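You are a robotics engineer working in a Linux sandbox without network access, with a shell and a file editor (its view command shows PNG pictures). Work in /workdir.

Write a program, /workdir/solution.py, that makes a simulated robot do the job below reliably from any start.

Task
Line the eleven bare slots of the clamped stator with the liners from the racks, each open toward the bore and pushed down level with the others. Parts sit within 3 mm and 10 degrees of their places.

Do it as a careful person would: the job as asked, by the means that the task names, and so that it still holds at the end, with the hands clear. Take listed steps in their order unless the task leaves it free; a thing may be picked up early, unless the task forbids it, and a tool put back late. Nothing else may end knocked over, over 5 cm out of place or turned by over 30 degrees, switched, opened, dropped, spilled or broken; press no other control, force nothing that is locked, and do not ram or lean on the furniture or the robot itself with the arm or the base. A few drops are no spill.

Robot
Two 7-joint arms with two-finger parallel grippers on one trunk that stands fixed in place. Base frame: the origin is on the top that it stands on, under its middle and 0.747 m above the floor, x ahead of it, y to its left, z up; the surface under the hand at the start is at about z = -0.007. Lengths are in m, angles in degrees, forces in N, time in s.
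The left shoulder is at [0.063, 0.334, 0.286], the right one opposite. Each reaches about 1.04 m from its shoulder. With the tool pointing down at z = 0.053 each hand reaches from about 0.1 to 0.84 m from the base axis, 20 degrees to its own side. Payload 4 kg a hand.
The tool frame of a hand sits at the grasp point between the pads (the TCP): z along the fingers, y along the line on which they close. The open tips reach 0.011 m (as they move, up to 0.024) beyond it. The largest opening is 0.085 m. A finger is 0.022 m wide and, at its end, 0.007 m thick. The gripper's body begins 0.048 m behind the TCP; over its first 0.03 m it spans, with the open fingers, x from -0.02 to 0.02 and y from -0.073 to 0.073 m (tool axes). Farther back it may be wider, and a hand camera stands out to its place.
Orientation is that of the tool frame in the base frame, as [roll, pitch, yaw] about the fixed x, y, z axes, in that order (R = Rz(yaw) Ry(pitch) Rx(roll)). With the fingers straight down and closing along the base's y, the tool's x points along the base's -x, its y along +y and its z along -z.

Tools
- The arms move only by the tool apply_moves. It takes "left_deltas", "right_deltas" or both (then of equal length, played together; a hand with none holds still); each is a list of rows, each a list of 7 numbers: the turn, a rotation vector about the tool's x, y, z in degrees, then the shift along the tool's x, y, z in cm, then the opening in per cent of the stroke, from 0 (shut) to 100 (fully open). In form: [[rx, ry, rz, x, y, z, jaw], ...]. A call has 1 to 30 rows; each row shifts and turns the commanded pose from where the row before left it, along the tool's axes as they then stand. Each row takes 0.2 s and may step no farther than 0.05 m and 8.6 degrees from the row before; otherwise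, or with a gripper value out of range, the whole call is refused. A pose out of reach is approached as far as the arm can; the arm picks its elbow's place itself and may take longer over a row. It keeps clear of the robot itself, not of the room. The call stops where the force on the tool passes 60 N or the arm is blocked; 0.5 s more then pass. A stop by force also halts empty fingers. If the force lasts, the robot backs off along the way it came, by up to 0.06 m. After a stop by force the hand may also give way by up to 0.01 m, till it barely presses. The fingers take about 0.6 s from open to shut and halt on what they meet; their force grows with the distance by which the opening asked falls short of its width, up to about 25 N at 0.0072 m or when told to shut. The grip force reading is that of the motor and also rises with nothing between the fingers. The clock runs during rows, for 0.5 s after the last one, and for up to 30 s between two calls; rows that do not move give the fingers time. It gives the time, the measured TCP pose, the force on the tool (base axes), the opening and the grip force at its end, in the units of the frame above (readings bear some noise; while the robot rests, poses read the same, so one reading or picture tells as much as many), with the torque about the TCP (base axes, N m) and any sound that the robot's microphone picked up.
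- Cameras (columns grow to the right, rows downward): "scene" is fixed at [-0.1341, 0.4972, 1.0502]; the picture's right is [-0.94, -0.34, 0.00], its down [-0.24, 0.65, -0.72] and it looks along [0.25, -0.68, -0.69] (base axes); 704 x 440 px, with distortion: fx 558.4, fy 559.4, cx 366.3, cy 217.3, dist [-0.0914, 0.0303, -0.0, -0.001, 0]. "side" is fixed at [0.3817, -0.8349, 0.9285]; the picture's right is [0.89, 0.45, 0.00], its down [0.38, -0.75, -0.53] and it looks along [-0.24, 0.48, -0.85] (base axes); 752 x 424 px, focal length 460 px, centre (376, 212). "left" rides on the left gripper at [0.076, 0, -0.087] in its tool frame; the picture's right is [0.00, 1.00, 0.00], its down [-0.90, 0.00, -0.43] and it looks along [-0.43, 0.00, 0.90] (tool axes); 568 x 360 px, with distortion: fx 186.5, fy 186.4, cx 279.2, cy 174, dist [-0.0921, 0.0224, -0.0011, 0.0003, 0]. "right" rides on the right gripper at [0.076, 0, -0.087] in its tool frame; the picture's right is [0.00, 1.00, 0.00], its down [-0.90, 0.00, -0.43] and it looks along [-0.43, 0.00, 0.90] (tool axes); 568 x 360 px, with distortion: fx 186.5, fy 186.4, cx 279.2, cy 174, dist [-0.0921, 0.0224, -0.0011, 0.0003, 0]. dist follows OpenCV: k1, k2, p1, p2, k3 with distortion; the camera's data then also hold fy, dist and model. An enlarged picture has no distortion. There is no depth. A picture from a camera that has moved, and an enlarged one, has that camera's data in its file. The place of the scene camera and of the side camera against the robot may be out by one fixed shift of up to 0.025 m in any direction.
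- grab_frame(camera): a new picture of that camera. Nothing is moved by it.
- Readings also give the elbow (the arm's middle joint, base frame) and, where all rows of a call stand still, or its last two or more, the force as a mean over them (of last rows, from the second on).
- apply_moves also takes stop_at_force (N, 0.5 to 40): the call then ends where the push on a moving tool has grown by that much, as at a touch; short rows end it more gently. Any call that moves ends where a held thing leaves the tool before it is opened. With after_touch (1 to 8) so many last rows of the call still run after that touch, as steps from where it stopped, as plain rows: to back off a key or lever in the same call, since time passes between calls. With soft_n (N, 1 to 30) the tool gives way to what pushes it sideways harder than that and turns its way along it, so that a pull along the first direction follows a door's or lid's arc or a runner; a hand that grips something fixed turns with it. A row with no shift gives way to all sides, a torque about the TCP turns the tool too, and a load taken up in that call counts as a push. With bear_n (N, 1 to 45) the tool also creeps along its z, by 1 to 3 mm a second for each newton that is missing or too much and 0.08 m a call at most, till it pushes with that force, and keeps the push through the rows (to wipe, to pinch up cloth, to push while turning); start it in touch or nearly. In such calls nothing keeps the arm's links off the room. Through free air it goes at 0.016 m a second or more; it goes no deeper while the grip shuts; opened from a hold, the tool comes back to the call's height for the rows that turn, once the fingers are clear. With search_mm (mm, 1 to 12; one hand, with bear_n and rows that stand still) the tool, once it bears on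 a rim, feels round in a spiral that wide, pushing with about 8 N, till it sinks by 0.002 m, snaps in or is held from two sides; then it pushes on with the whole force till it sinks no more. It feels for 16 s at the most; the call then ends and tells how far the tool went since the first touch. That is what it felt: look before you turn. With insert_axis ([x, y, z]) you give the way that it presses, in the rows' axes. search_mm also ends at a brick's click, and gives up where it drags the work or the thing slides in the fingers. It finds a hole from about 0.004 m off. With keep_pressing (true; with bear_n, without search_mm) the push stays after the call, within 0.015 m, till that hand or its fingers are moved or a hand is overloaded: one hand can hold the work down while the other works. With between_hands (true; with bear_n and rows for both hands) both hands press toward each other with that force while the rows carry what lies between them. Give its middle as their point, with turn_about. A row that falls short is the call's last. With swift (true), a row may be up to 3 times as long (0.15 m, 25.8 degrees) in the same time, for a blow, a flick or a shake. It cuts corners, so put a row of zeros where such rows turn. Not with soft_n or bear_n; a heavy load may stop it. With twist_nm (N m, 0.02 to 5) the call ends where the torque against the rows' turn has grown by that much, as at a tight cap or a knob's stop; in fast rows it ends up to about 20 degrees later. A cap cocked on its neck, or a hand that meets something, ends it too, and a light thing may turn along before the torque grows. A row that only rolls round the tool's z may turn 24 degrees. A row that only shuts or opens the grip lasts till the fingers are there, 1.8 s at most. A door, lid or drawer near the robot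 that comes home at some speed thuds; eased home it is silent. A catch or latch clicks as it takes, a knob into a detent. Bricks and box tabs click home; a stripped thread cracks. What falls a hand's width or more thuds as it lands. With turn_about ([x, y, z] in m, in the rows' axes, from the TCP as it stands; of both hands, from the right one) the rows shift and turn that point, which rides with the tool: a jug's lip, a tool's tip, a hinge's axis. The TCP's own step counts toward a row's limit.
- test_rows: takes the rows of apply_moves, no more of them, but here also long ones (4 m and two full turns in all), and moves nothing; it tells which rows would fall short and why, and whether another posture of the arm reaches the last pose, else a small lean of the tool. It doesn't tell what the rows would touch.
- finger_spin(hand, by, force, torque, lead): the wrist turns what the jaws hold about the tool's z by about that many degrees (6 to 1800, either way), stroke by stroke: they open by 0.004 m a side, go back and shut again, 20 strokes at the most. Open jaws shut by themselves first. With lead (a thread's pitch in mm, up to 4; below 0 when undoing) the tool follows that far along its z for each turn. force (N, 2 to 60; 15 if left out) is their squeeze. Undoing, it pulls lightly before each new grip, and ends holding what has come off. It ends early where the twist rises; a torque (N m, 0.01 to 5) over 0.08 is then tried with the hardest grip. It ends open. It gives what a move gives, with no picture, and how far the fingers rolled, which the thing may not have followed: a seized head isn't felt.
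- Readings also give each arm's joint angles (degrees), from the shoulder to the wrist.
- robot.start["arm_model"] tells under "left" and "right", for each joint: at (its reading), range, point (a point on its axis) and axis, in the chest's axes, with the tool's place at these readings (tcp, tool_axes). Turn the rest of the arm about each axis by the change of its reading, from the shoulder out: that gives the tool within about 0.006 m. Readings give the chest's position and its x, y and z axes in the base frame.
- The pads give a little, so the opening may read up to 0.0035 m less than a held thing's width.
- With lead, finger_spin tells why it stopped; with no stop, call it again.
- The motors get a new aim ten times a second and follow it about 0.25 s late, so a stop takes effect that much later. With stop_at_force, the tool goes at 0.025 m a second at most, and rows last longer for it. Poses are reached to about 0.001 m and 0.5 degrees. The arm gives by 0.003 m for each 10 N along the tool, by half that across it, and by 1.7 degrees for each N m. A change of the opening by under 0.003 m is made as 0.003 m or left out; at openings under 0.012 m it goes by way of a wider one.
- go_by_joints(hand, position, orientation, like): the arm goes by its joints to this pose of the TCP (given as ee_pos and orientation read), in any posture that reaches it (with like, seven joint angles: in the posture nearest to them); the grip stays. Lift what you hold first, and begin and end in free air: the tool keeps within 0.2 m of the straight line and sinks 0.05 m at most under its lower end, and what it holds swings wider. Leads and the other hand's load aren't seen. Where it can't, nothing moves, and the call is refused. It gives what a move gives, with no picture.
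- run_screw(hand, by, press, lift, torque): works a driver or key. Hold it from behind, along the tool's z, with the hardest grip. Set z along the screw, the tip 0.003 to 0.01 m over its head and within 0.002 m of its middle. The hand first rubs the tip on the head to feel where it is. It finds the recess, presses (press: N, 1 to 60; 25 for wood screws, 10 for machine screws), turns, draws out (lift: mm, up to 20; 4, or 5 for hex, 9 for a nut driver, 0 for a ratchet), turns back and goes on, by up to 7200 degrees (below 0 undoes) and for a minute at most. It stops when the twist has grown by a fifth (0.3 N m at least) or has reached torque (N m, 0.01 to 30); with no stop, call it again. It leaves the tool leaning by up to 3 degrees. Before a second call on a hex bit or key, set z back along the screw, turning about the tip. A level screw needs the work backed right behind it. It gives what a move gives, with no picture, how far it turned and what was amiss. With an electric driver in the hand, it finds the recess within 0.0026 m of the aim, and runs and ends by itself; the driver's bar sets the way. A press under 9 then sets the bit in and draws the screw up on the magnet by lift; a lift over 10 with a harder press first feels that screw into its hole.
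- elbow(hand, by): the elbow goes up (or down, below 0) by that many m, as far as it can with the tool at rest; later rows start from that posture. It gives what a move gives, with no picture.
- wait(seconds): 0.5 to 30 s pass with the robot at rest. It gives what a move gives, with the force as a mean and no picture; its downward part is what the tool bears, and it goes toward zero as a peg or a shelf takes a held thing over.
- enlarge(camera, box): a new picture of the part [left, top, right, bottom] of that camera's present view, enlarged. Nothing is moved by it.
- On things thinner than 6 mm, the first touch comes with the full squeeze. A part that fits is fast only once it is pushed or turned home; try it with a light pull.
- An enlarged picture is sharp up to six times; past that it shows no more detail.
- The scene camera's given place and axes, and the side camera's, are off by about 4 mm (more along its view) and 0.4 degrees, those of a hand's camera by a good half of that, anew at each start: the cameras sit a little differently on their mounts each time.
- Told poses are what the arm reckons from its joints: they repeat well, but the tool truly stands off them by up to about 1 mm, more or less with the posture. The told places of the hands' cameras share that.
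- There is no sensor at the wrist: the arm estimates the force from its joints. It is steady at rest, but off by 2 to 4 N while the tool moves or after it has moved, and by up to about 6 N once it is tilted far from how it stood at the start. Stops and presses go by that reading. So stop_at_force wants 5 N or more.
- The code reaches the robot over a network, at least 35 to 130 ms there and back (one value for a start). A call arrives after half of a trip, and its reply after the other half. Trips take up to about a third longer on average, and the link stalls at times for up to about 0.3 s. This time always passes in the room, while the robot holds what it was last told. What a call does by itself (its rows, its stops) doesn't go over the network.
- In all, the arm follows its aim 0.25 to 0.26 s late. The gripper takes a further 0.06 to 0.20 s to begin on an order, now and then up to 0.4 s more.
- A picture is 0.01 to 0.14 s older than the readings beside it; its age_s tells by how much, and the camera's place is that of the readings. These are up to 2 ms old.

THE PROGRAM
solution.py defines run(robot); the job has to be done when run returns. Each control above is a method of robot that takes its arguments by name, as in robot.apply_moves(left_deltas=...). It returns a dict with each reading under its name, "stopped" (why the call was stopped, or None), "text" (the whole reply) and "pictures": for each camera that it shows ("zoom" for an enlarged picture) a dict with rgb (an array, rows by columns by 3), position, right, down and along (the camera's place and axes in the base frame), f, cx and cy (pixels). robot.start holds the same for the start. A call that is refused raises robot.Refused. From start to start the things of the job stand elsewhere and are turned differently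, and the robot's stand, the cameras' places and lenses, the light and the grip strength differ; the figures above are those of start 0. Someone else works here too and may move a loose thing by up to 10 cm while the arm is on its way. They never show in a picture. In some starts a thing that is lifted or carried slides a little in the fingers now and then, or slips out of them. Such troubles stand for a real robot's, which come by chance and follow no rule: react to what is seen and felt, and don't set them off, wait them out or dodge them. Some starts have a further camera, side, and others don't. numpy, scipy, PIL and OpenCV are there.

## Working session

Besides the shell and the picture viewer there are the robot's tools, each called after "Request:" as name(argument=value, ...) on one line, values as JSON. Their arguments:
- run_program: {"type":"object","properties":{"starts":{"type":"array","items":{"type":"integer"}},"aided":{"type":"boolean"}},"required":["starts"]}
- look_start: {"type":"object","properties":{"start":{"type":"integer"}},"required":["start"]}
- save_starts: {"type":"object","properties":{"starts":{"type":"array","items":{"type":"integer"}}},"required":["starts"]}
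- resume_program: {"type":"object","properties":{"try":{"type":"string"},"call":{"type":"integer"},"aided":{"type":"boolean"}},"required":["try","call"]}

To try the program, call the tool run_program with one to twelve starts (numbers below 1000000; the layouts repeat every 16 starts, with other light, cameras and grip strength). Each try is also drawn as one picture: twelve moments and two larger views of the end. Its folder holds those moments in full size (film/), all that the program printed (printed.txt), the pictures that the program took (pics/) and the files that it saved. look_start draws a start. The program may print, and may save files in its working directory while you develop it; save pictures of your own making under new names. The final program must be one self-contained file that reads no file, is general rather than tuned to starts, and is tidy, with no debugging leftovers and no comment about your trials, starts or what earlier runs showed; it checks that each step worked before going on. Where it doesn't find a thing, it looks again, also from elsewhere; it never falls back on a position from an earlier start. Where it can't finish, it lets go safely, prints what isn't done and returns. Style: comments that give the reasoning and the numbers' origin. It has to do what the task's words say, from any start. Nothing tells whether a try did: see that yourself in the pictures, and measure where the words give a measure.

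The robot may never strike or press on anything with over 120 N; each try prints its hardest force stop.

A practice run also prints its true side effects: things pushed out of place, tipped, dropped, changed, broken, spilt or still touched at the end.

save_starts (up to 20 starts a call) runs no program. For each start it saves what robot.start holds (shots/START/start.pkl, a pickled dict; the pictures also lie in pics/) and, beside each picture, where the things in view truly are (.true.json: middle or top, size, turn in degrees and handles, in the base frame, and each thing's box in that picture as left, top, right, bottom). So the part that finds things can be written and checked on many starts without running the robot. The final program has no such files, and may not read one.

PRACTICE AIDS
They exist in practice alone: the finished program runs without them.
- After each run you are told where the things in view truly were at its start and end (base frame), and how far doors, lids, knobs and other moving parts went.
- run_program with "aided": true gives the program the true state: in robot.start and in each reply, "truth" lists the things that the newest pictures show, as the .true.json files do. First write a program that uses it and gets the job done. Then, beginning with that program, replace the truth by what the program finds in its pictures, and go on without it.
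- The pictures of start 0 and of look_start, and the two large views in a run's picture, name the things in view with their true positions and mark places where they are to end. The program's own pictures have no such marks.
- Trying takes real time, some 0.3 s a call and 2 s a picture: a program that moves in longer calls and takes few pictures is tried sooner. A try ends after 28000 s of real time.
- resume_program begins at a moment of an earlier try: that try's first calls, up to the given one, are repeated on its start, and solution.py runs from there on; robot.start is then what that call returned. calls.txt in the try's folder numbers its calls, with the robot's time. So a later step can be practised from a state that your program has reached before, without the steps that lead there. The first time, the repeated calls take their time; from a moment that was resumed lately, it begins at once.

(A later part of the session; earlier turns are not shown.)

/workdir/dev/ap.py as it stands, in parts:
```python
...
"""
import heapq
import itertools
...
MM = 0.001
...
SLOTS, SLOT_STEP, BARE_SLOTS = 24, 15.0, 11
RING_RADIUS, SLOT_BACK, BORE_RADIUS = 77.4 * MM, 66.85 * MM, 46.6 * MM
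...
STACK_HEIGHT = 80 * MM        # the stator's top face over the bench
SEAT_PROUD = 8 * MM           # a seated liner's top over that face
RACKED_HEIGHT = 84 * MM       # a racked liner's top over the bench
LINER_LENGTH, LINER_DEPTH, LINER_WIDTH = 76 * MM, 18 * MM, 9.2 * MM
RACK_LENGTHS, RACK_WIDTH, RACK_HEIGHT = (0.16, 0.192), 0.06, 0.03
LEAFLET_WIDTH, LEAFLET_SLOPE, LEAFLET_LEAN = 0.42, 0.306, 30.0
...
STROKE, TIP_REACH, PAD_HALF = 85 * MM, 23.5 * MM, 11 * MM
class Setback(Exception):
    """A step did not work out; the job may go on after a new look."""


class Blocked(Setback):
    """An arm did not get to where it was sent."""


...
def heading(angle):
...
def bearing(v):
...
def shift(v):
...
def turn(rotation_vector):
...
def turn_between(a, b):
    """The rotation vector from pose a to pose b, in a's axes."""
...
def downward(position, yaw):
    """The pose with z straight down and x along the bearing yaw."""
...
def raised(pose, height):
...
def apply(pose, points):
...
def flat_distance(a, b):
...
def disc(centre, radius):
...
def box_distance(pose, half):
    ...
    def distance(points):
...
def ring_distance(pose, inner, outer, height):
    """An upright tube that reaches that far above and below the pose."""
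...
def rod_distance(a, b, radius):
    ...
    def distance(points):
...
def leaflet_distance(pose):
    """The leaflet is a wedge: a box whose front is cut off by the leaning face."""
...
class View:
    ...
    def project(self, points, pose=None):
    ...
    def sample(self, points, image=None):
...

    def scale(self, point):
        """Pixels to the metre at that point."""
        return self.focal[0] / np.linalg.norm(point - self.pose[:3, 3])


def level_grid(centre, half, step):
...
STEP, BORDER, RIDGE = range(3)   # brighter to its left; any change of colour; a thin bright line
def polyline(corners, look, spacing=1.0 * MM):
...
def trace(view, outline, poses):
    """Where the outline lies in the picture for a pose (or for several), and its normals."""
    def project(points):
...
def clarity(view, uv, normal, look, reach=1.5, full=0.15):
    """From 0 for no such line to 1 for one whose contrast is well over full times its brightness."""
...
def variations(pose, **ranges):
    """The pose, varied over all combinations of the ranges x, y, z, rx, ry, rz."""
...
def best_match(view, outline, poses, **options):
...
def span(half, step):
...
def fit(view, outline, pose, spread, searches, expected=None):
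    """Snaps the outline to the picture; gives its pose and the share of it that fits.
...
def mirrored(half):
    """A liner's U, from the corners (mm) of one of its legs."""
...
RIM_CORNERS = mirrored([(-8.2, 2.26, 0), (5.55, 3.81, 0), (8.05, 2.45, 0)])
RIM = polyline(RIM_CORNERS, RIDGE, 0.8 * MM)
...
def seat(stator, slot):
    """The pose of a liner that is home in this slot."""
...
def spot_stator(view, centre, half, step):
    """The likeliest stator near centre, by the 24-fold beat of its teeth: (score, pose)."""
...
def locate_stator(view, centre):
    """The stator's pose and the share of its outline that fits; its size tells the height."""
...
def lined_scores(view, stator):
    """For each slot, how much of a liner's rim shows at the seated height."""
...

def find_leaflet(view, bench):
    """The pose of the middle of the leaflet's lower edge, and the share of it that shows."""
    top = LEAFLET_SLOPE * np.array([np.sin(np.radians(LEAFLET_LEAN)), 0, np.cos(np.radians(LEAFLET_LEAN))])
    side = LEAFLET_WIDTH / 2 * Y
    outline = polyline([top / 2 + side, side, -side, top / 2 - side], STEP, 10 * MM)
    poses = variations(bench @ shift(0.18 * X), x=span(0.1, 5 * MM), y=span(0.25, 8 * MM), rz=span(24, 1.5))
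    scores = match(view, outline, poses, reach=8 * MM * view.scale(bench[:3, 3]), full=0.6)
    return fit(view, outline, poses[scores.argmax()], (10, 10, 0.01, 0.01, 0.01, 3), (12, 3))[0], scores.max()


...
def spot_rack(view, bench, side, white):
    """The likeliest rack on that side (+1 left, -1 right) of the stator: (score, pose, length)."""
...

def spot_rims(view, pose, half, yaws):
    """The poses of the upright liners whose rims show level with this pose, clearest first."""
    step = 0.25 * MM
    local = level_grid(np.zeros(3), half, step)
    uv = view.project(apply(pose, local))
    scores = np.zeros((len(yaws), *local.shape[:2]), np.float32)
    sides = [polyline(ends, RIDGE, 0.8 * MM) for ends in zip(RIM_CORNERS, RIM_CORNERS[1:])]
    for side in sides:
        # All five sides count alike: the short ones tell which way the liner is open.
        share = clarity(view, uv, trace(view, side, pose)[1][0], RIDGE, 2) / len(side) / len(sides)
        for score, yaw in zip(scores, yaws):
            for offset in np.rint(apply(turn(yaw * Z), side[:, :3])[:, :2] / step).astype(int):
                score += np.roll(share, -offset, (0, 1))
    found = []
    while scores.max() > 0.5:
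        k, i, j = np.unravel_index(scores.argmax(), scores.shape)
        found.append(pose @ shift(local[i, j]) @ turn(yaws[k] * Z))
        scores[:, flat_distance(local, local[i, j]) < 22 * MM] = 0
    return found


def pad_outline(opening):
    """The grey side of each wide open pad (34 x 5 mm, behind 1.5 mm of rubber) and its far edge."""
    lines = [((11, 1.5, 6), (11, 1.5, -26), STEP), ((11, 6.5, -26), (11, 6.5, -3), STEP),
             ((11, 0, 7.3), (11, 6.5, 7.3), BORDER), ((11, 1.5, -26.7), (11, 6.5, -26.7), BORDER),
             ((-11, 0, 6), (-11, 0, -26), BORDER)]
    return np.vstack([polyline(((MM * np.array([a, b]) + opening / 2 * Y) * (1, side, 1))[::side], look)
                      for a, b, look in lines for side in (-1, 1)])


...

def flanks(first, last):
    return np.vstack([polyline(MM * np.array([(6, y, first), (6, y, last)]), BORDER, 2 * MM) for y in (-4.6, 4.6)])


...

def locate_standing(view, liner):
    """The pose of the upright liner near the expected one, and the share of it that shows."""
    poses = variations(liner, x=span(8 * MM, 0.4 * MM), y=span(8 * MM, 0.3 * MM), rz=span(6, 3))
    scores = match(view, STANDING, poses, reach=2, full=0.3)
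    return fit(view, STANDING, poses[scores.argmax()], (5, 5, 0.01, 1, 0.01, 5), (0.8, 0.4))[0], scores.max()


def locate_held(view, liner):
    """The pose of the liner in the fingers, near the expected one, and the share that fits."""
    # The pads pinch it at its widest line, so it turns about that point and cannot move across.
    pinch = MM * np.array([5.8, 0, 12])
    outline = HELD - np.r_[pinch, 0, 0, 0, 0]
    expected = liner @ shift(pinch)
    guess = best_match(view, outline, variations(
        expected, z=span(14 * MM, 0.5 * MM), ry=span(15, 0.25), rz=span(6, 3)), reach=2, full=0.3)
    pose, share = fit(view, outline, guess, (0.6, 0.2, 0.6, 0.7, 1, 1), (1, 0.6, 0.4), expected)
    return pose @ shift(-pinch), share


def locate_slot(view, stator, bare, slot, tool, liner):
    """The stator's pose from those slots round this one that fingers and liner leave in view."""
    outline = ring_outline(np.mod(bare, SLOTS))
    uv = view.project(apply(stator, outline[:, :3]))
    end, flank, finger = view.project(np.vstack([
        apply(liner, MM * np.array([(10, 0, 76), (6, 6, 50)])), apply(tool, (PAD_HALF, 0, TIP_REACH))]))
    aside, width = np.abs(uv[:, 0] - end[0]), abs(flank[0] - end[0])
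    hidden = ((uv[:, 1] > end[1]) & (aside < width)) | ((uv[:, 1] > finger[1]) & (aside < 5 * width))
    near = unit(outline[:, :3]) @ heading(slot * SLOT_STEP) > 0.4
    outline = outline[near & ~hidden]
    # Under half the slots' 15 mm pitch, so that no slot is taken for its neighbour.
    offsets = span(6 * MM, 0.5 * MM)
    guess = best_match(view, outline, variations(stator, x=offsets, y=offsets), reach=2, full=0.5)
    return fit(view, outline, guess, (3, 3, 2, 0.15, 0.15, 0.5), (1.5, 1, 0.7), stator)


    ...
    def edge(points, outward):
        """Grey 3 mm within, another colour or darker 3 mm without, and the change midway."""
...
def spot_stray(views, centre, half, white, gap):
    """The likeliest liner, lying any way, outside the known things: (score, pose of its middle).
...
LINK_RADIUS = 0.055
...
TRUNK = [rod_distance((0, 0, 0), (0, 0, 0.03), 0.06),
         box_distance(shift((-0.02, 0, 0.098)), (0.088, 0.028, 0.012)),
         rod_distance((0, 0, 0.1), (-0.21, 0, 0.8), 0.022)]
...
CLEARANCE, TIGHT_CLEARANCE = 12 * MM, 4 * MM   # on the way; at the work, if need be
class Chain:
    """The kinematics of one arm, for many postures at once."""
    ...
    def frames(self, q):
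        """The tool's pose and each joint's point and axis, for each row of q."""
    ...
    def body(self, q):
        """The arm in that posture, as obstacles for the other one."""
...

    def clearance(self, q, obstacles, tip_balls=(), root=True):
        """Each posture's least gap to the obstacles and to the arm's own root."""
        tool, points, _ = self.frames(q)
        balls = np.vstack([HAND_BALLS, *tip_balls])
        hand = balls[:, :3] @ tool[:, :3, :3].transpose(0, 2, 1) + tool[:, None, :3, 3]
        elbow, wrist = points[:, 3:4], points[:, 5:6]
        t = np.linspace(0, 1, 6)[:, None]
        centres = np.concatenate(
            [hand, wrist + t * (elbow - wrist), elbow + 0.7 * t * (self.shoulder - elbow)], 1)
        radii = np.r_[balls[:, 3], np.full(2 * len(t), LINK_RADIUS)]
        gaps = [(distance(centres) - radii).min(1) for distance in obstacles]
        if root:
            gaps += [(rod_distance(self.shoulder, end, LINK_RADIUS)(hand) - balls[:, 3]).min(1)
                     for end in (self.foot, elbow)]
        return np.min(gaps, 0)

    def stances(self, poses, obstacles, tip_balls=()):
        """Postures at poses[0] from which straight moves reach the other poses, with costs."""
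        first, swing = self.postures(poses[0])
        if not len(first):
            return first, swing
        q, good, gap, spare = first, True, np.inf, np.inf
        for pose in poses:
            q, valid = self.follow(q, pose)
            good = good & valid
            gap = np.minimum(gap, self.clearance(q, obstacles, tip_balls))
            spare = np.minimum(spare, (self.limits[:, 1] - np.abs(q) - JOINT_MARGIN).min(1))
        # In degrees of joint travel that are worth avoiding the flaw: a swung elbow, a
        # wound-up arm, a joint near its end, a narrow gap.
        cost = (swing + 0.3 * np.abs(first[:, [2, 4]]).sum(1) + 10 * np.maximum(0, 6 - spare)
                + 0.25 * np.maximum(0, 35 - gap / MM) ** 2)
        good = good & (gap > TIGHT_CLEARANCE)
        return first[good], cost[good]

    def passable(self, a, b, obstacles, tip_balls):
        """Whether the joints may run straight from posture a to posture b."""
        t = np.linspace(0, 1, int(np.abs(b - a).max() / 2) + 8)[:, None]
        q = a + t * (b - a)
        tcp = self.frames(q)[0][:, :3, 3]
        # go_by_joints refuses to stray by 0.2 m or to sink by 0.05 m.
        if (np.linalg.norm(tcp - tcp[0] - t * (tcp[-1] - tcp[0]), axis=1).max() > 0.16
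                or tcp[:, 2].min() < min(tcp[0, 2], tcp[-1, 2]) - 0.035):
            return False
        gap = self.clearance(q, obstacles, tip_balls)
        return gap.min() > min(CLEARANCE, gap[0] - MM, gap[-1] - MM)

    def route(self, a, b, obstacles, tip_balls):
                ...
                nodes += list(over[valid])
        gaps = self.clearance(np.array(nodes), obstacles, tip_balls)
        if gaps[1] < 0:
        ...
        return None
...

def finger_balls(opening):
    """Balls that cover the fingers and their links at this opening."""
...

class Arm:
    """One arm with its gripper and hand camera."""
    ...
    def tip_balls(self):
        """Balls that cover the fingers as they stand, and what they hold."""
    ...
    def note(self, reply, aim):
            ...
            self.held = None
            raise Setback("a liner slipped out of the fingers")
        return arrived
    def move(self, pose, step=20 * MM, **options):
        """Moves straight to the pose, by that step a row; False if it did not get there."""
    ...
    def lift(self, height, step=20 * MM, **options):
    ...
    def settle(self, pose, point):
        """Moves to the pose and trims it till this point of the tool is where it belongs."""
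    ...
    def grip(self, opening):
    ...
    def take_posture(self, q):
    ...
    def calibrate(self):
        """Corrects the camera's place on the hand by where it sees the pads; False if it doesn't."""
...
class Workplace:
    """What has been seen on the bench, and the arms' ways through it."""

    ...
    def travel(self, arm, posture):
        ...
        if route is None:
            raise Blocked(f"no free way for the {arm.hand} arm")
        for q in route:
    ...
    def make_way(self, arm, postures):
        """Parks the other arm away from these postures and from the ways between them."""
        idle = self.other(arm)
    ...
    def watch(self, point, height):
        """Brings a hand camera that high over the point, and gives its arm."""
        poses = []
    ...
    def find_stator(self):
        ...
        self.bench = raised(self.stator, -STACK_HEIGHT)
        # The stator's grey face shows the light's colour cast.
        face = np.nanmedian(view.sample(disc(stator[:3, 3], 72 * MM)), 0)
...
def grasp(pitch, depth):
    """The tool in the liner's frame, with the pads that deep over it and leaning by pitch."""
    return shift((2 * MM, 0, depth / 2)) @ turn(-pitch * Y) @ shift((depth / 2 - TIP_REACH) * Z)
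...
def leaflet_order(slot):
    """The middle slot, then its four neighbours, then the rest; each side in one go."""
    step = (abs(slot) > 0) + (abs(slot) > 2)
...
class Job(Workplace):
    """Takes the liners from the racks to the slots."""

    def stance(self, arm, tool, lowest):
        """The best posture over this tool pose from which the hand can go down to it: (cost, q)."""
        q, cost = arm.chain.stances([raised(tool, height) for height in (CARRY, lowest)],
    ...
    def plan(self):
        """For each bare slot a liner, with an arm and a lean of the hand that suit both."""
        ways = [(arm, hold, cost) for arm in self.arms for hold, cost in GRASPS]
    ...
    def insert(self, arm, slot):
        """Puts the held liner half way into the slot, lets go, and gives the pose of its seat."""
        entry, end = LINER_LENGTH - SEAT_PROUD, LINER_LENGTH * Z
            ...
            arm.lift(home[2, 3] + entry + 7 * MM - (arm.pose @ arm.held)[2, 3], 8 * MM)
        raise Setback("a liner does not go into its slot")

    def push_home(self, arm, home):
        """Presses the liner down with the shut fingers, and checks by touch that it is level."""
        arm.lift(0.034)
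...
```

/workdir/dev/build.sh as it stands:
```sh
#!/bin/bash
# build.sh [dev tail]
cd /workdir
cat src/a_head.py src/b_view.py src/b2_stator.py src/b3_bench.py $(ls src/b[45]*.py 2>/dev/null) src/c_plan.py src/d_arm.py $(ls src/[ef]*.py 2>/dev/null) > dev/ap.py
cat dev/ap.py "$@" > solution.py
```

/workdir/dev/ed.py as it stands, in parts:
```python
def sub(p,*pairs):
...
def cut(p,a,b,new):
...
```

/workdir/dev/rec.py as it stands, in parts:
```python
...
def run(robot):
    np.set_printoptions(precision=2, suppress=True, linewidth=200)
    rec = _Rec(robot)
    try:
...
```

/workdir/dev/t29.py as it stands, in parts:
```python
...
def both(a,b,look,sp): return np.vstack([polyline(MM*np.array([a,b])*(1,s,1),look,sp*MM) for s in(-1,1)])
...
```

```bash
cd /workdir && cat > /tmp/e.py <<'E'
import sys;sys.path.insert(0,'dev')
from ed import *
cut('b4_liner.py','def spot_rims','def pad_outline','''def spot_rims(view, pose, half, yaws):
    """The poses of the upright liners whose rims show level with this pose, clearest first."""
    step = 0.25 * MM
    local = level_grid(np.zeros(3), half, step)
    uv = view.project(apply(pose, local))
    lines = np.array([[0, 0, 0, *heading(angle)] for angle in range(0, 180, 15)])
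    ridges = [clarity(view, uv, normal, RIDGE, 2) for normal in trace(view, lines, pose)[1]]
    scores = np.zeros((len(yaws), *local.shape[:2]), np.float32)
    sides = [polyline(ends, RIDGE, 0.8 * MM) for ends in zip(RIM_CORNERS, RIM_CORNERS[1:])]
    for (score, yaw), side in itertools.product(zip(scores, yaws), sides):
        # All five sides count alike: the short ones tell which way the liner is open.
        share = ridges[round((bearing(side[0, 3:6]) + yaw) / 15) % len(ridges)] / len(side) / len(sides)
        for offset in np.rint(apply(turn(yaw * Z), side[:, :3])[:, :2] / step).astype(int):
            score += np.roll(share, -offset, (0, 1))
    found = []
    while scores.max() > 0.5:
        k, i, j = np.unravel_index(scores.argmax(), scores.shape)
        found.append(pose @ shift(local[i, j]) @ turn(yaws[k] * Z))
        scores[:, flat_distance(local, local[i, j]) < 22 * MM] = 0
    return found


''')
cut('b4_liner.py','def flanks','def locate_standing','''def both_sides(a, b, look, spacing):
    """The line from a to b on either half of a liner, all in mm."""
    return np.vstack([polyline(MM * np.array([a, b]) * (1, side, 1), look, spacing * MM) for side in (-1, 1)])


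# What the hand camera sees of a liner from behind. A rack hides its foot. The pads hide its
# neck and shade its rim, all but the legs' tips, which show how it is twisted.
UPPER_BACK = polyline(mirrored([(7.85, 2.2, 0)]), BORDER, 0.3 * MM)
STANDING = np.vstack([UPPER_BACK, RIM[RIM[:, 0] < 5 * MM], both_sides((6, 4.6, 6), (6, 4.6, 46), BORDER, 2)])
HELD = np.vstack([UPPER_BACK,
                  both_sides((-8.2, 2.26, 0), (-5.7, 2.54, 0), RIDGE, 0.25),
                  both_sides((-5.7, 2.54, 0), (5.55, 3.81, 0), BORDER, 0.8),
                  both_sides((5.7, 3.95, 0), (8.2, 2.6, 0), BORDER, 0.4),
                  both_sides((6, 4.6, 28), (6, 4.6, 72), BORDER, 2),
                  polyline(mirrored([(5.6, 4.0, 76), (8.25, 2.55, 76)])[::-1], STEP, 0.4 * MM)])
PINCH = MM * np.array([5.8, 0, 12])   # the pads hold a liner by its widest line, and it turns about that


''')
cut('b4_liner.py','def locate_held','def locate_slot','''def locate_held(view, liner):
    """The pose of the liner in the fingers, near the one it was taken in, and the share that fits."""
    outline, expected = HELD - np.r_[PINCH, 0, 0, 0, 0], liner @ shift(PINCH)
    # First how it has slid along the pads, then how it is twisted between them.
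    guess = best_match(view, outline[::2], variations(
        expected, z=span(14 * MM, 0.4 * MM), ry=span(15, 0.25), rz=span(5, 5)), reach=2, full=0.3)
    guess = best_match(view, outline, variations(
        guess, y=span(0.8 * MM, 0.2 * MM), rx=span(0.9, 0.3), rz=span(10, 1) - turn_between(expected, guess)[2]))
    pose, share = fit(view, outline, guess, (0.6, 0.5, 0.6, 0.7, 1, 5), (0.6, 0.4), expected)
    return pose @ shift(-PINCH), share


''')
sub('b_view.py',('''    def scale(self, point):''','''    def blank(self, corners):
        cv2.fillConvexPoly(self.rgb, np.rint(self.project(corners)).astype(np.int32), (0, 0, 0))

    def scale(self, point):'''))
cut('b3_bench.py','def find_leaflet','    poses = variations(bench','''# The corners of the lower half of the leaflet's face, from the middle of its lower edge.
LEAFLET_FACE = apply(turn(LEAFLET_LEAN * Y), np.array(
    [(0, 1, 1), (0, 1, 0), (0, -1, 0), (0, -1, 1)]) * (0, LEAFLET_WIDTH / 2, LEAFLET_SLOPE / 2))


def locate_leaflet(view, bench):
    """The pose of the leaflet that stands behind the stator, and the share of it that shows."""
    outline = polyline(LEAFLET_FACE, STEP, 10 * MM)
''')
sub('c_plan.py',
('''    def clearance(self, q, obstacles, tip_balls=(), root=True):
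        """Each posture's least gap to the obstacles and to the arm's own root."""''','''    def gaps(self, q, obstacles, tip_balls=(), root=True):
        """For each posture, its gaps to the obstacles and to the arm's own root."""'''),
('        return np.min(gaps, 0)','        return np.transpose(gaps)'),
('gap = np.minimum(gap, self.clearance(q, obstacles, tip_balls))','gap = np.minimum(gap, self.gaps(q, obstacles, tip_balls))'),
('+ 0.25 * np.maximum(0, 35 - gap / MM) ** 2)','+ 0.25 * (np.maximum(0, 35 - gap / MM) ** 2).sum(1))'),
('(gap > TIGHT_CLEARANCE)','(gap.min(1) > TIGHT_CLEARANCE)'),
('gap = self.clearance(q, obstacles, tip_balls)','gap = self.gaps(q, obstacles, tip_balls).min(1)'),
('gaps = self.clearance(np.array(nodes), obstacles, tip_balls)','gaps = self.gaps(np.array(nodes), obstacles, tip_balls).min(1)'))
cut('d_arm.py','def finger_balls','class Arm','''def tip_reach(opening):
    """How far the fingertips stand beyond the TCP; they draw back on an arc as they open."""
    return TIP_REACH - 12.5 * MM * (opening / STROKE) ** 3


def finger_balls(opening):
    """Balls that cover the fingertips, the fingers and their links at this opening."""
    half, tip = opening / MM / 2, tip_reach(opening) / MM
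    balls = [(0, half + 8, tip - 28, 13), (0, half / 2 + 11, -38, 21)]
    for x in (-1, 1):
        balls += [(7 * x, half + 3.5, tip - 4, 4), (5.5 * x, half + 4, tip - 13, 6.5),
                  (6 * x, half + 24, -28, 11), (6 * x, half / 2 + 40, -48, 13)]
    return [MM * np.array([x, side * y, z, r]) for side in (-1, 1) for x, y, z, r in balls]


''')
E
python /tmp/e.py
cat > src/e_job.py <<'E'
# ---------------------------------------------------------------- the workplace

def nearest(obstacles, points):
    return np.min([distance(points) for distance in obstacles], 0)


class Workplace:
    """What has been seen on the bench, and the arms' ways through it."""

    def __init__(self, robot):
        self.arms = [Arm(robot, hand) for hand in ("left", "right")]
        # The poses of the stator's top face and of the bench under it have x toward slot 0.
        self.stator = self.bench = self.leaflet = self.white = None
        self.bare = None   # the slots still to line, counted from the middle of the bare ones
        self.racks, self.liners = [], []
        self.missed = []   # the places where a liner could not be picked

    def other(self, arm):
        return self.arms[arm is self.arms[0]]

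    def fixtures(self, arm=None):
        """What this arm keeps clear of wherever it works."""
        found = TRUNK + [rod_distance(other.chain.foot, other.chain.shoulder + 0.1 * Z, LINK_RADIUS + 0.01)
                         for other in self.arms if other is not arm]
        if self.bench is not None:
            # The stator is bolted square to a bench in a corner, 0.43 and 0.73 m from the walls.
            found += [box_distance(self.bench @ shift(middle), 1) for middle in (-Z, 1.41 * X, -1.7 * Y)]
        if self.leaflet is None:
            return found + [lambda points: points[..., 2] - 0.28]   # above it, wherever it is
        return found + [leaflet_distance(self.leaflet)]

    def parts(self):
        """What the fingers may come near on purpose: liners, racks, and the stator with plate and clamps."""
        found = [rod_distance(*apply(liner, [9 * MM * Z, LINER_LENGTH * Z]), 9 * MM) for liner in self.liners]
        found += [box_distance(rack, (RACK_WIDTH / 2, length / 2, RACK_HEIGHT)) for rack, length in self.racks]
        if self.bench is not None:
            found += [ring_distance(self.bench, BORE_RADIUS, RING_RADIUS, STACK_HEIGHT + SEAT_PROUD / 2),
                      box_distance(self.bench, (0.095, 0.11, 0.012))]
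            found += [box_distance(self.bench @ shift(y * Y), (0.009, 0.017, 0.1)) for y in (-0.089, 0.089)]
        return found

    def travel(self, arm, posture):
        other = self.other(arm)
        obstacles = self.fixtures(arm) + self.parts() + other.chain.body(other.joints)
        route = arm.chain.route(arm.joints, posture, obstacles, arm.tip_balls())
        if route is None:
            raise Blocked(f"no free way for the {arm.hand} arm")
        for q in route:
            arm.take_posture(q)

    def make_way(self, arm, postures):
        """Parks the other arm away from these postures and from the ways between them."""
        idle = self.other(arm)
        stops = [arm.joints, *postures]
        swept = [rod for a, b in zip(stops, stops[1:]) for q in np.linspace(a, b, 5)
                 for rod in arm.chain.body(q)]
        rests = idle.chain.rests
        options = np.vstack([idle.joints, rests[idle.chain.gaps(rests, self.fixtures(idle)).min(1) > CLEARANCE]])
        room = idle.chain.gaps(options, swept, idle.tip_balls(), root=False).min(1)
        # Up to 70 mm, each mm of room is worth 5 degrees of joint travel.
        cost = np.linalg.norm(options - idle.joints, axis=1) - 5 * np.minimum(room / MM, 70)
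        for choice in np.argsort(cost):
            if choice == 0:
                return
            with contextlib.suppress(Blocked):
                return self.travel(idle, options[choice])

    def go_to_any(self, poses, arms=None, depth=0):
        """Takes an arm to the easiest of the poses that has that depth free below it; gives that arm."""
        options = []
        for arm, pose in itertools.product(arms or self.arms, poses):
            way = [raised(pose, -down) for down in np.linspace(0, depth, 3 if depth else 1)]
            for q, cost in zip(*arm.chain.stances(way, self.fixtures(arm) + self.parts(), arm.tip_balls())):
                options.append((cost + 0.5 * np.linalg.norm(q - arm.joints), arm, q))
        for _, arm, q in sorted(options, key=lambda option: option[0])[:12]:
            with contextlib.suppress(Blocked):
                self.make_way(arm, [q])
                self.travel(arm, q)
                return arm
        raise Blocked("no arm gets to where it is needed")

    def watch(self, point, height):
        """Brings a hand camera that high over the point, and gives its arm."""
        # The view that is free of the fingers has its middle 7 degrees off the tool's axis.
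        return self.go_to_any([downward(point + height * (Z + 0.12 * heading(yaw)), yaw)
                               @ shift(-self.arms[0].camera[:3, 3]) for yaw in range(0, 360, 30)])

    def vantages(self, point, height):
        """Yields an arm with its camera over the point, then to either side as far as it gets there."""
        arm = self.watch(point, height)
        middle = arm.aim
        yield arm
        for side in (-1, 1):
            with contextlib.suppress(Blocked):
                yield self.go_to_any([middle @ shift(side * 0.36 * height * Y)], [arm])

    def sight_stator(self):
        """Roughly where the stator is. The walls are not known yet, so the hands stay by the trunk."""
        for arm in self.arms:
            arm.lift(max(0, 0.42 - arm.aim[2, 3]), 40 * MM)
        sightings, calibrated = [], set()
        for x, y, z in ((0.25, 0.2, 0.45), (0.22, 0.08, 0.52), (0.2, 0.2, 0.55)):
            for arm, side in zip(self.arms, (1, -1)):
                self.go_to_any([downward((x, side * y, z), 0)], [arm])
                if arm.calibrate():
                    calibrated.add(arm)
                middle, half = np.array([0.27, side * 0.22, STACK_HEIGHT]), z - 0.05
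                sightings.append(spot_stator(arm.look(disc(middle, half)), middle, half, 2 * MM))
            score, stator = max(sightings, key=lambda sighting: sighting[0])
            # A clean beat scores about 0.6, other patterns under 0.2.
            if score > 0.3 and len(calibrated) == len(self.arms):
                break
        return stator[:3, 3]

    def find_stator(self):
        middle = self.sight_stator()
        for arm in self.vantages(middle, 0.36):
            view = arm.look(disc(middle, RING_RADIUS + 8 * MM))
            stator, share = locate_stator(view, middle)
            if share > 0.5:
                break
        else:
            raise Setback("the stator is not to be seen")
        lined = np.minimum(lined_scores(view, stator), 0.3)
        self.stator = stator @ turn(ndimage.uniform_filter1d(lined, BARE_SLOTS, mode="wrap").argmin() * SLOT_STEP * Z)
        self.bench = raised(self.stator, -STACK_HEIGHT)
        # The stator's grey face shows the light's colour cast.
        face = np.nanmedian(view.sample(disc(stator[:3, 3], 72 * MM)), 0)
        self.white = face / face.mean()

    def find_leaflet(self):
        middle = apply(self.bench, 0.18 * X)
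        for arm in self.vantages(middle, 0.53):
            leaflet, share = locate_leaflet(arm.look(disc(middle, 0.4)), self.bench)
            if share > 0.5:
                self.leaflet = leaflet
                return
        raise Setback("the leaflet, which the hands must keep clear of, is not to be seen")

    def find_bare_slots(self):
        """A slot counts as lined if a rim shows at the seated height, open toward the bore."""
        middle = self.stator[:3, 3]
        for arm in self.vantages(middle, 0.22):
            view = arm.look(disc(middle, RING_RADIUS + 3 * MM))
            stator, share = locate_stator(view, middle)
            scores = lined_scores(view, stator)
            if share > 0.5 and np.abs(scores - 0.3).min() > 0.05:
                self.bare = [slot for slot in range(-SLOTS // 2, SLOTS // 2) if scores[slot] < 0.3]
                return
        raise Setback("the pictures do not tell which slots are bare")

    def find_rack(self, side):
        middle = apply(self.bench, side * 0.28 * Y)
        for arm in self.vantages(middle, 0.5):
            score, rack, length = spot_rack(arm.look(disc(middle, 0.3)), self.bench, side, self.white)
            if score > 0.45:
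                self.racks.append((rack, length))
                return rack
        raise Setback("a rack is not to be seen")

    def find_liners(self):
        self.racks, self.liners = [], []
        yaws = np.r_[span(12, 3), 180 + span(12, 3)]
        for side in (-1, 1):
            tops = self.find_rack(side) @ downward(RACKED_HEIGHT * Z, 0)
            arm = self.watch(tops[:3, 3], 0.28)
            # A picture of half a rack is just fine enough to show the rims.
            for half in (tops @ shift(-0.055 * Y), tops @ shift(0.055 * Y)):
                for liner in spot_rims(arm.look(disc(half[:3, 3], 0.06)), half, (0.04, 0.075), yaws):
                    place = liner[:3, 3]
                    known = any(flat_distance(place, other[:3, 3]) < 15 * MM for other in self.liners)
                    # One that was missed twice does not stand as it seems to: it counts as fallen.
                    if not known and sum(flat_distance(place, miss) < 10 * MM for miss in self.missed) < 2:
                        self.liners.append(liner)

    def find_stray(self, lost_at):
        """The pose of the middle of a liner that is in no rack; the search begins where it was lost."""
        obstacles = self.fixtures() + self.parts()
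        areas = apply(self.bench, [(x, y, 0) for x in (-0.13, 0.09) for y in span(0.44, 0.22)])
        for place in [lost_at, *sorted(areas, key=lambda area: flat_distance(area, lost_at))]:
            # A wide look finds it, and a close one confirms it.
            for height, half, least in ((0.33, 0.15, 0.33), (0.27, 0.05, 0.45)):
                place = np.r_[place[:2], self.bench[2, 3]]
                try:
                    views = [arm.look(np.vstack([disc(place, half), place + 0.1 * Z]))
                             for arm in self.vantages(place, height)]
                except Blocked:
                    break
                for view in views:
                    view.blank(apply(self.leaflet, LEAFLET_FACE))   # its white margin looks like a liner
                score, stray = spot_stray(views, place, half, self.white, lambda points: nearest(obstacles, points))
                if score < least or len(views) < 2:
                    break
                place = stray[:3, 3]
            else:
                return stray
        raise Setback("a missing liner is not to be seen")


E
cat > src/f_line.py <<'E'
# ---------------------------------------------------------------- the job

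PICK_OPENING = 18 * MM   # 4 mm to spare beside the liner, and 6 mm to its neighbours in the rack
CARRY = LINER_LENGTH + 28 * MM   # lifted by this, a liner clears the others and the clamps' bolts
HOVER = 0.14   # lifted by this from the bench, a hand and what it holds clear all parts


def grasp(pitch, depth):
    """The tool in the liner's frame, with the pads that deep over it and leaning by pitch."""
    return shift((2 * MM, 0, depth / 2)) @ turn(-pitch * Y) @ shift((depth / 2 - TIP_REACH) * Z)


# Each with its cost (as in Chain.stances): upright and deep holds best and shows the most.
GRASPS = [(grasp(pitch, depth * MM), 3 * abs(pitch) + 3 * (26 - depth))
          for pitch in (0, -10, 10, -20, 20) for depth in (26, 17)]

# One camera judges worst how far out a liner's end is (mm) and how it is twisted (degrees),
# so these are varied where it catches; its drawn-in end takes up the rest.
NUDGES = [(0, 0), (-0.8, 0), (0.8, 0), (0, -4), (0, 4), (-1.7, 0), (1.7, 0)]


def leaflet_order(slot):
    """The middle slot, then its four neighbours, then the rest; each side in one go."""
    step = (abs(slot) > 0) + (abs(slot) > 2)
    return step, (slot < 0) == (step == 1), abs(slot)


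def stray_grasps(stray):
    """Yields openings, each with tool poses that take this fallen liner, the handiest first."""
    axis = stray[:3, 2]
    lying = abs(axis[2]) < 0.9
    # The fingers close level, so an upright liner leaves a choice of two ways across it.
    yaws = [bearing(axis)] if lying else [bearing(stray[:, 0]), bearing(stray[:, 1])]
    points = apply(stray, span(24 * MM, 12 * MM)[:, None] * Z)
    # Taken at 45 degrees, a lying liner can be stood up with the hand at 45 degrees too.
    for lean, yaw in itertools.product((45, 30, 60, 15, 0) if lying else (0, 20, 40), yaws):
        width = np.abs(heading(yaw + 90) @ stray[:3, :2]) @ (LINER_DEPTH, LINER_WIDTH)
        # The liner comes to lie 6 to 8 mm above the pads' lowest corner.
        yield width + 8 * MM, [
            downward(point, yaw + flip) @ turn(tilt * Y) @ shift((np.sign(tilt) * PAD_HALF / 2, 0, 6 * MM - TIP_REACH))
            for point in points for flip in (0, 180) for tilt in {lean, -lean}]
    if abs(axis[2]) < 0.2:
        # With no room beside it, it can still be moved by its ends.
        yield STROKE, [downward(stray[:3, 3] + (tip_reach(LINER_LENGTH) - 4 * MM) * Z, yaws[0] + side)
                       for side in (-90, 90)]


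class Job(Workplace):
    """Takes the liners from the racks to the slots."""

    lost_at = None   # where a liner last left the fingers other than in its slot

    def stance(self, arm, tool, lowest):
        """The best posture over this tool pose from which the hand can go down to it: (cost, q)."""
        q, cost = arm.chain.stances([raised(tool, height) for height in (CARRY, lowest)],
                                    self.fixtures(arm), finger_balls(PICK_OPENING))
        return (cost.min(), q[cost.argmin()]) if len(q) else (np.inf, None)

    def plan(self):
        """For each bare slot a liner, with an arm and a lean of the hand that suit both."""
        ways = [(arm, hold, cost) for arm in self.arms for hold, cost in GRASPS]
        slots = sorted(self.bare, key=leaflet_order)
        seats = [seat(self.stator, slot) for slot in slots]
        picks = [[self.stance(arm, liner @ hold, 0) for arm, hold, _ in ways] for liner in self.liners]
        places = [[self.stance(arm, home @ hold, 0.02) for arm, hold, _ in ways] for home in seats]
        cost = np.empty((len(slots), len(picks), len(ways)))
        for i, j, k in np.ndindex(cost.shape):
            # Squared, the way's length pairs each rack with the slots on its own side.
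            cost[i, j, k] = (places[i][k][0] + picks[j][k][0] + ways[k][2]
                             + 500 * flat_distance(seats[i][:3, 3], self.liners[j][:3, 3]) ** 2)
        steps = []
        for i, j in zip(*linear_sum_assignment(np.minimum(cost.min(2), 1e6))):
            k = cost[i, j].argmin()
            if np.isfinite(cost[i, j, k]):
                steps.append((*ways[k][:2], self.liners[j], picks[j][k][1], slots[i], places[i][k][1]))
        return steps

    def pick(self, arm, liner, hold):
        """Lifts the upright liner under the hand; False if it is not there or can't be had."""
        arm.opening = PICK_OPENING
        if not arm.move(raised(liner @ hold, 0.05)):
            return False
        liner, share = locate_standing(arm.look(apply(liner, [(-0.025, -0.05, 0), (0.025, 0.05, 0)])), liner)
        if not (share > 0.42 and arm.move(raised(liner @ hold, 0.034))
                and arm.lift(-0.034, 4 * MM, stop_at_force=8)):
            return False
        arm.grip(0)
        if abs(arm.width - LINER_WIDTH) > 2.5 * MM:
            arm.grip(arm.width + 8 * MM)
            return False
        arm.held = np.linalg.inv(arm.pose) @ liner
        arm.held[1, 3] = 0   # the fingers centre it
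        return arm.lift(CARRY, 12 * MM)

    def sight(self, arm, slot, taken):
        """Finds the held liner and its seat in one picture, so that the camera's errors cancel."""
        for step in MM * np.array([3, -6, 3]):
            liner = arm.pose @ taken
            view = arm.look(apply(liner, MM * np.array([(-12, 0, -4), (22, -40, 90), (22, 40, 90)])))
            liner, liner_share = locate_held(view, liner)
            stator, stator_share = locate_slot(view, self.stator, self.bare, slot, arm.pose, liner)
            if min(liner_share, stator_share) > 0.45:
                arm.held = np.linalg.inv(arm.pose) @ liner
                return seat(stator, slot)
            arm.move(arm.aim @ shift(step * Y))
        raise Setback("a held liner or its slot is not to be seen")

    def insert(self, arm, slot):
        """Puts the held liner half way into the slot, lets go, and gives the pose of its seat."""
        entry, taken = LINER_LENGTH - SEAT_PROUD, arm.held
        home = self.sight(arm, slot, taken)
        for outward, twist in NUDGES:
            arm.move(raised(home, entry + 7 * MM) @ np.linalg.inv(arm.held))
            home = self.sight(arm, slot, taken)
            aim = home @ shift(PINCH + outward * MM * X) @ turn(twist * Z) @ shift(-PINCH)
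            arm.settle(raised(aim, entry + 3 * MM) @ np.linalg.inv(arm.held), apply(arm.held, LINER_LENGTH * Z))
            # Slowly through the mouth, then on till the fingertips are 7 mm over the other liners.
            if (arm.lift(-9 * MM, 1.5 * MM, stop_at_force=6)
                    and arm.lift(home[2, 3] + TIP_REACH + 7 * MM - arm.aim[2, 3], 4 * MM, stop_at_force=12)):
                arm.held = None
                arm.grip(PICK_OPENING)
                return home
            arm.lift(home[2, 3] + entry + 7 * MM - (arm.pose @ arm.held)[2, 3], 8 * MM)
        raise Setback("a liner does not go into its slot")

    def push_home(self, arm, home):
        """Presses the liner down with the shut fingers, and checks by touch that it is level."""
        arm.lift(0.034)
        arm.grip(0)
        # A leaning fingertip touches with one corner, which is brought over the liner.
        lean = turn_between(home, arm.aim)[1]
        corner = -np.clip(lean / 8, -1, 1) * X
        level = home @ shift(3 * MM * corner) @ turn(lean * Y) @ shift(-PAD_HALF * corner - TIP_REACH * Z)
        arm.move(raised(level, arm.aim[2, 3] - level[2, 3]))
        arm.move(raised(level, 4 * MM), 5 * MM, stop_at_force=20)
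        for force in (8, 25):
            # The arm gives 0.3 mm for each newton, so the aim lies that much deeper.
            arm.move(raised(level, -(4.6 + 0.3 * force) * MM), 1.2 * MM, stop_at_force=force)
            proud = (arm.pose - level)[2, 3]
            if proud < 2 * MM:
                break
        arm.move(raised(level, 0.08))
        if abs(proud) > 3 * MM:
            raise Setback("a liner does not feel level with the others")

    def take_up(self, stray):
        """Lifts a fallen liner, and gives the arm that holds it."""
        for opening, poses in stray_grasps(stray):
            for arm in self.arms:
                if abs(arm.opening - opening) > MM:
                    arm.grip(opening)
            with contextlib.suppress(Blocked):
                # The last 9 mm may end on whatever the liner lies on.
                arm = self.go_to_any([raised(pose, HOVER) for pose in poses], depth=HOVER - 9 * MM)
                break
        else:
            raise Setback("the fingers cannot get round a fallen liner")
        if not (arm.lift(15 * MM - HOVER, 5 * MM, stop_at_force=10) and arm.lift(-15 * MM, 1.5 * MM, stop_at_force=6)):
            arm.lift(1.5 * MM)
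        arm.grip(0)
        if arm.width < LINER_WIDTH / 2:
            raise Setback("the fingers missed a fallen liner")
        # Its two ends are alike: the one toward the hand becomes the upper one.
        if stray[:3, 2] @ arm.pose[:3, 2] < 0:
            stray = stray @ turn(180 * X)
        arm.held = np.linalg.inv(arm.pose) @ stray @ shift(-LINER_LENGTH / 2 * Z)
        arm.lift(HOVER, 12 * MM)
        return arm

    def put_down(self, arm):
        """Sets the held liner down by touch: upright on the free bench, else flat there, else where it is."""
        spots = apply(self.bench, level_grid(np.array([-0.06, 0, 0.08]), (0.2, 0.44), 0.04)).reshape(-1, 3)
        room = np.minimum(nearest(self.fixtures(), spots), nearest(self.parts(), spots - 0.07 * Z))
        # Within 0.22 m of its own foot an arm hardly gets its hand down.
        spots = spots[(room > 0.06) & (flat_distance(spots, arm.chain.foot) > 0.22)] - 0.08 * Z
        spots = spots[np.argsort(flat_distance(spots, self.bench[:3, 3]))][:36:3]
        x, y, z = arm.held[:3, 2]
        upright = -np.degrees(np.arctan2(x, z))
        ends = apply(arm.held, [0 * Z, LINER_LENGTH * Z])
        extremes = [*ends, *[(side * PAD_HALF, 0, tip_reach(arm.width)) for side in (-1, 1)]]
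        for lean in (upright, upright - np.copysign(90, upright)) if abs(y) < 0.7 else (0,):
            tool = turn(lean * Y) @ shift(-ends.mean(0))
            height = apply(tool, extremes)[:, 2].max() + HOVER
            with contextlib.suppress(Blocked):
                self.go_to_any([downward(spot + height * Z, yaw) @ tool for spot in spots for yaw in range(0, 360, 45)],
                               [arm], HOVER - 16 * MM)
                arm.lift(16 * MM - HOVER, 15 * MM)
                break
        arm.lift(self.bench[2, 3] - 8 * MM - apply(arm.aim, extremes)[:, 2].min(), 1.2 * MM, stop_at_force=5)
        self.lost_at, arm.held = apply(arm.pose, ends.mean(0)), None
        arm.grip(min(arm.width + 16 * MM, STROKE))
        arm.lift(HOVER, 12 * MM)

    def retrieve(self):
        """Stands a fallen liner up on the free bench, from where it can be picked like the others."""
        for _ in range(4):
            stray = self.find_stray(self.stator[:3, 3] if self.lost_at is None else self.lost_at)
            top = np.r_[stray[:2, 3], self.bench[2, 3] + LINER_LENGTH]
            if (abs(stray[2, 2]) > 0.99 and abs(top[2] - stray[2, 3] - LINER_LENGTH / 2) < 6 * MM
                    and nearest(self.parts() + self.fixtures(), top) > 0.055):
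                view = self.watch(top, 0.22).look(disc(top, 0.04))
                rims = spot_rims(view, downward(top, 0), 18 * MM, range(0, 360, 3))
                if rims:
                    return self.liners.append(rims[0])
            self.put_down(self.take_up(stray))
        raise Setback("a fallen liner does not stay upright")

    def line_slots(self):
        for arm, hold, liner, over_liner, slot, over_slot in self.plan():
            self.make_way(arm, [over_liner, over_slot])
            self.travel(arm, over_liner)
            self.liners = [other for other in self.liners if other is not liner]
            if not self.pick(arm, liner, hold):
                self.missed.append(liner[:3, 3])
                raise Setback("a liner could not be picked where it was seen", liner[:3, 3])
            self.travel(arm, over_slot)
            self.push_home(arm, self.insert(arm, slot))
            self.bare.remove(slot)

    @contextlib.contextmanager
    def bearing_setbacks(self):
        """After a setback, tells of it and gets the hands empty and clear of the work."""
        try:
            yield
        except Setback as setback:
            print(f"Setback: {setback}.")
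            if setback.place is not None:
                self.lost_at = setback.place
            for arm in self.arms:
                with contextlib.suppress(Setback):
                    arm.lift(max(0, 0.2 - arm.aim[2, 3]), 12 * MM)
                    if arm.held is not None:
                        self.put_down(arm)

    def work(self):
        """Looks at everything afresh, lines what can be lined, and looks at the result."""
        if self.stator is None:
            self.find_stator()
        self.find_leaflet()
        self.find_bare_slots()
        self.find_liners()
        # One that is out of reach now may be had once the racks are empty.
        with self.bearing_setbacks():
            while len(self.liners) < len(self.bare):
                self.retrieve()
        self.line_slots()
        self.find_bare_slots()


def run(robot):
    job = Job(robot)
    fewest, idle_rounds = SLOTS, 0
    while job.bare != [] and idle_rounds < 4:
        with job.bearing_setbacks():
            job.work()
        left = SLOTS if job.bare is None else len(job.bare)
        fewest, idle_rounds = (left, 0) if left < fewest else (fewest, idle_rounds + 1)
    if job.bare is None:
        print("Not done: no slot was lined.")
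        return
    with contextlib.suppress(Blocked):
        job.watch(job.stator[:3, 3], 0.45)   # hands well clear of the work
    print(f"Not done: {len(job.bare)} of the slots still bare." if job.bare else "All slots are lined.")
E
cat > /tmp/e.py <<'E'
import sys;sys.path.insert(0,'dev')
from ed import *
sub('a_head.py',('import heapq','import contextlib\nimport heapq'),('''the job may go on after a new look."""
''','''the job may go on after a new look."""

    def __init__(self, what, place=None):
        super().__init__(what)
        self.place = place   # where a liner may have gone astray
'''))
sub('d_arm.py',('raise Setback("a liner slipped out of the fingers")','raise Setback("a liner slipped out of the fingers", self.pose[:3, 3])'))
E
python /tmp/e.py
cat > dev/tr.py <<'E'

# ---- dev tracing
import copy as _copy, inspect as _inspect
def _wrap(owner, name, show):
    f = owner[name] if isinstance(owner, dict) else getattr(owner, name)
    def g(*a, **k):
        r = f(*a, **k); show(r, *a); return r
    if isinstance(owner, dict): owner[name] = g
    else: setattr(owner, name, g)
def _true(c):
    T = [t for t in ROBOT.last.get('truth', []) if 'slot liner' in t['name']]
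    return min(T, key=lambda t: np.linalg.norm(t['centre'] - c)) if T else None
def _held(r, view, liner):
    E = np.linalg.inv(liner) @ r[0]
    print('   held', round(r[1], 2), E[:3, 3] * 1e3, turn_between(liner, r[0]))
    t = _true(apply(liner, .038 * Z))
    if t:
        d, e = [np.r_[(t['centre'] - apply(L, .038 * Z)) @ L[:3, :3] * 1e3, (t['yaw'] + 270 - bearing(L[:, 0])) % 360 - 180] for L in (liner, r[0])]
        if max(abs(d).max(), abs(e).max()) > 2.5: print('   !! slid', len(ROBOT.log) - 1, d.round(1), 'err', e.round(1), t['tilt'])
def _stray(r, views, *a):
    if r[1] is None: return
    t = _true(r[1][:3, 3])
    print('  stray', len(ROBOT.log) - 1, len(views), round(r[0], 2), r[1][:3, 3] * 1e3, 'tilt', np.degrees(np.arccos(abs(r[1][2, 2]))).round(1), t and ((t['centre'] - r[1][:3, 3]) * 1e3, t['tilt']))
_wrap(globals(), 'locate_held', _held)
_wrap(globals(), 'spot_stray', _stray)
for _n in ('locate_slot', 'locate_standing', 'locate_stator', 'locate_leaflet', 'locate_tool'):
    _wrap(globals(), _n, lambda r, *a, n=_n: print('   share', n, round(r[1], 2)))
_wrap(globals(), 'spot_rack', lambda r, *a: print('   share rack', round(r[0], 2)))
_wrap(globals(), 'lined_scores', lambda r, *a: print('   lined', (r * 100).astype(int)))
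_note = Arm.note
def note(self, reply, aim):
    who = [f.function for f in _inspect.stack()[1:5]]
    off = np.array(reply[self.hand + '_ee_pos']) - aim[:3, 3]
    if 'push_home' in who:
        f = _inspect.stack()[2].frame.f_locals
        if 'force' in f and aim[2, 3] < f['level'][2, 3]: print('   push', round((reply[self.hand + '_ee_pos'][2] - f['level'][2, 3]) * 1e3, 1), f['force'])
    elif reply['stopped'] or np.linalg.norm(off) > .003 or 'heard' in reply:
        print('   !!', len(ROBOT.log) - 1, reply['time'], '<'.join(who), str(reply['stopped'])[:64], reply[self.hand + '_wrist_force'], reply[self.hand + '_grip_width'], (off * 1e3).round(1), reply.get('heard', ''))
    return _note(self, reply, aim)
Arm.note = note
_wrap(Job, 'pick', lambda r, s, arm, liner, hold: print(arm.hand, arm.reply['time'], -turn_between(np.eye(4), hold)[1].round(), (hold[2, 3] * 1e3).round(), liner[:2, 3], r))
_wrap(Job, 'take_up', lambda arm, s, stray: print('  took', len(ROBOT.log) - 1, arm.hand, arm.width, np.degrees(np.arccos(-arm.pose[2, 2])).round(), arm.held[:3, 2]))
_wrap(Job, 'put_down', lambda r, s, arm: print('  put', len(ROBOT.log) - 1, np.degrees(np.arccos(-arm.pose[2, 2])).round(), apply(np.linalg.inv(s.bench), s.lost_at)))
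_look, LOOKS = Arm.look, []
def look(self, *a, **k):
    v = _look(self, *a, **k); f = _inspect.currentframe().f_back
    if f.f_code.co_name[0] == '<': f = f.f_back
    loc = {k: x for k, x in f.f_locals.items() if isinstance(x, (np.ndarray, int, float))}
    job = f.f_locals.get('self', self)
    LOOKS.append(dict(i=len(self.robot.log) - 1, who=f.f_code.co_name, hand=self.hand, cam=v.pose, mount=self.camera, tool=self.pose, loc=loc,
                      job={k: _copy.deepcopy(x) for k, x in vars(job).items() if k in ('stator', 'bench', 'leaflet', 'white', 'racks', 'liners', 'bare')}))
    return v
Arm.look = look
E
sed -i 's/^    rec = _Rec(robot)/    global ROBOT\n    ROBOT = rec = _Rec(robot)/' dev/rec.py
cat > dev/drop.py <<'E'

# ---- dev: practise the recovery by letting go of some liners on the way
_travel, _count = Job.travel, [0]
def travel(self, arm, q):
    if arm.held is not None and _inspect.stack()[1].function == 'line_slots':
        _count[0] += 1
        if _count[0] in (2, 6, 10):
            t = min(1, np.random.default_rng(int(abs(arm.pose[0, 3]) * 1e5)).uniform(0.3, 1.1)); a = arm.joints
            with contextlib.suppress(Blocked): _travel(self, arm, a + max(0, t - .15) * (q - a))
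            arm.held = None; arm.opening = 0.016
            arm.move(arm.chain.frames((a + t * (q - a))[None])[0][0], 10 * MM)
            raise Setback('practice drop', arm.pose[:3, 3])
    _travel(self, arm, q)
Job.travel = travel
E
cat > dev/show.sh <<'E'
for d in /workdir/runs/$1*; do echo "== $(basename $d)"; grep -v -E '^(   held|   share|   lined|   push|left|right| *$)' $d/printed.txt | sed 's/array//g' | cut -c1-${2:-190}; done
E
chmod +x dev/show.sh; dev/build.sh dev/tr.py dev/drop.py dev/rec.py && python -c "import solution" && python -m pyflakes dev/ap.py
```

```text
python3.13: No module named pyflakes
```

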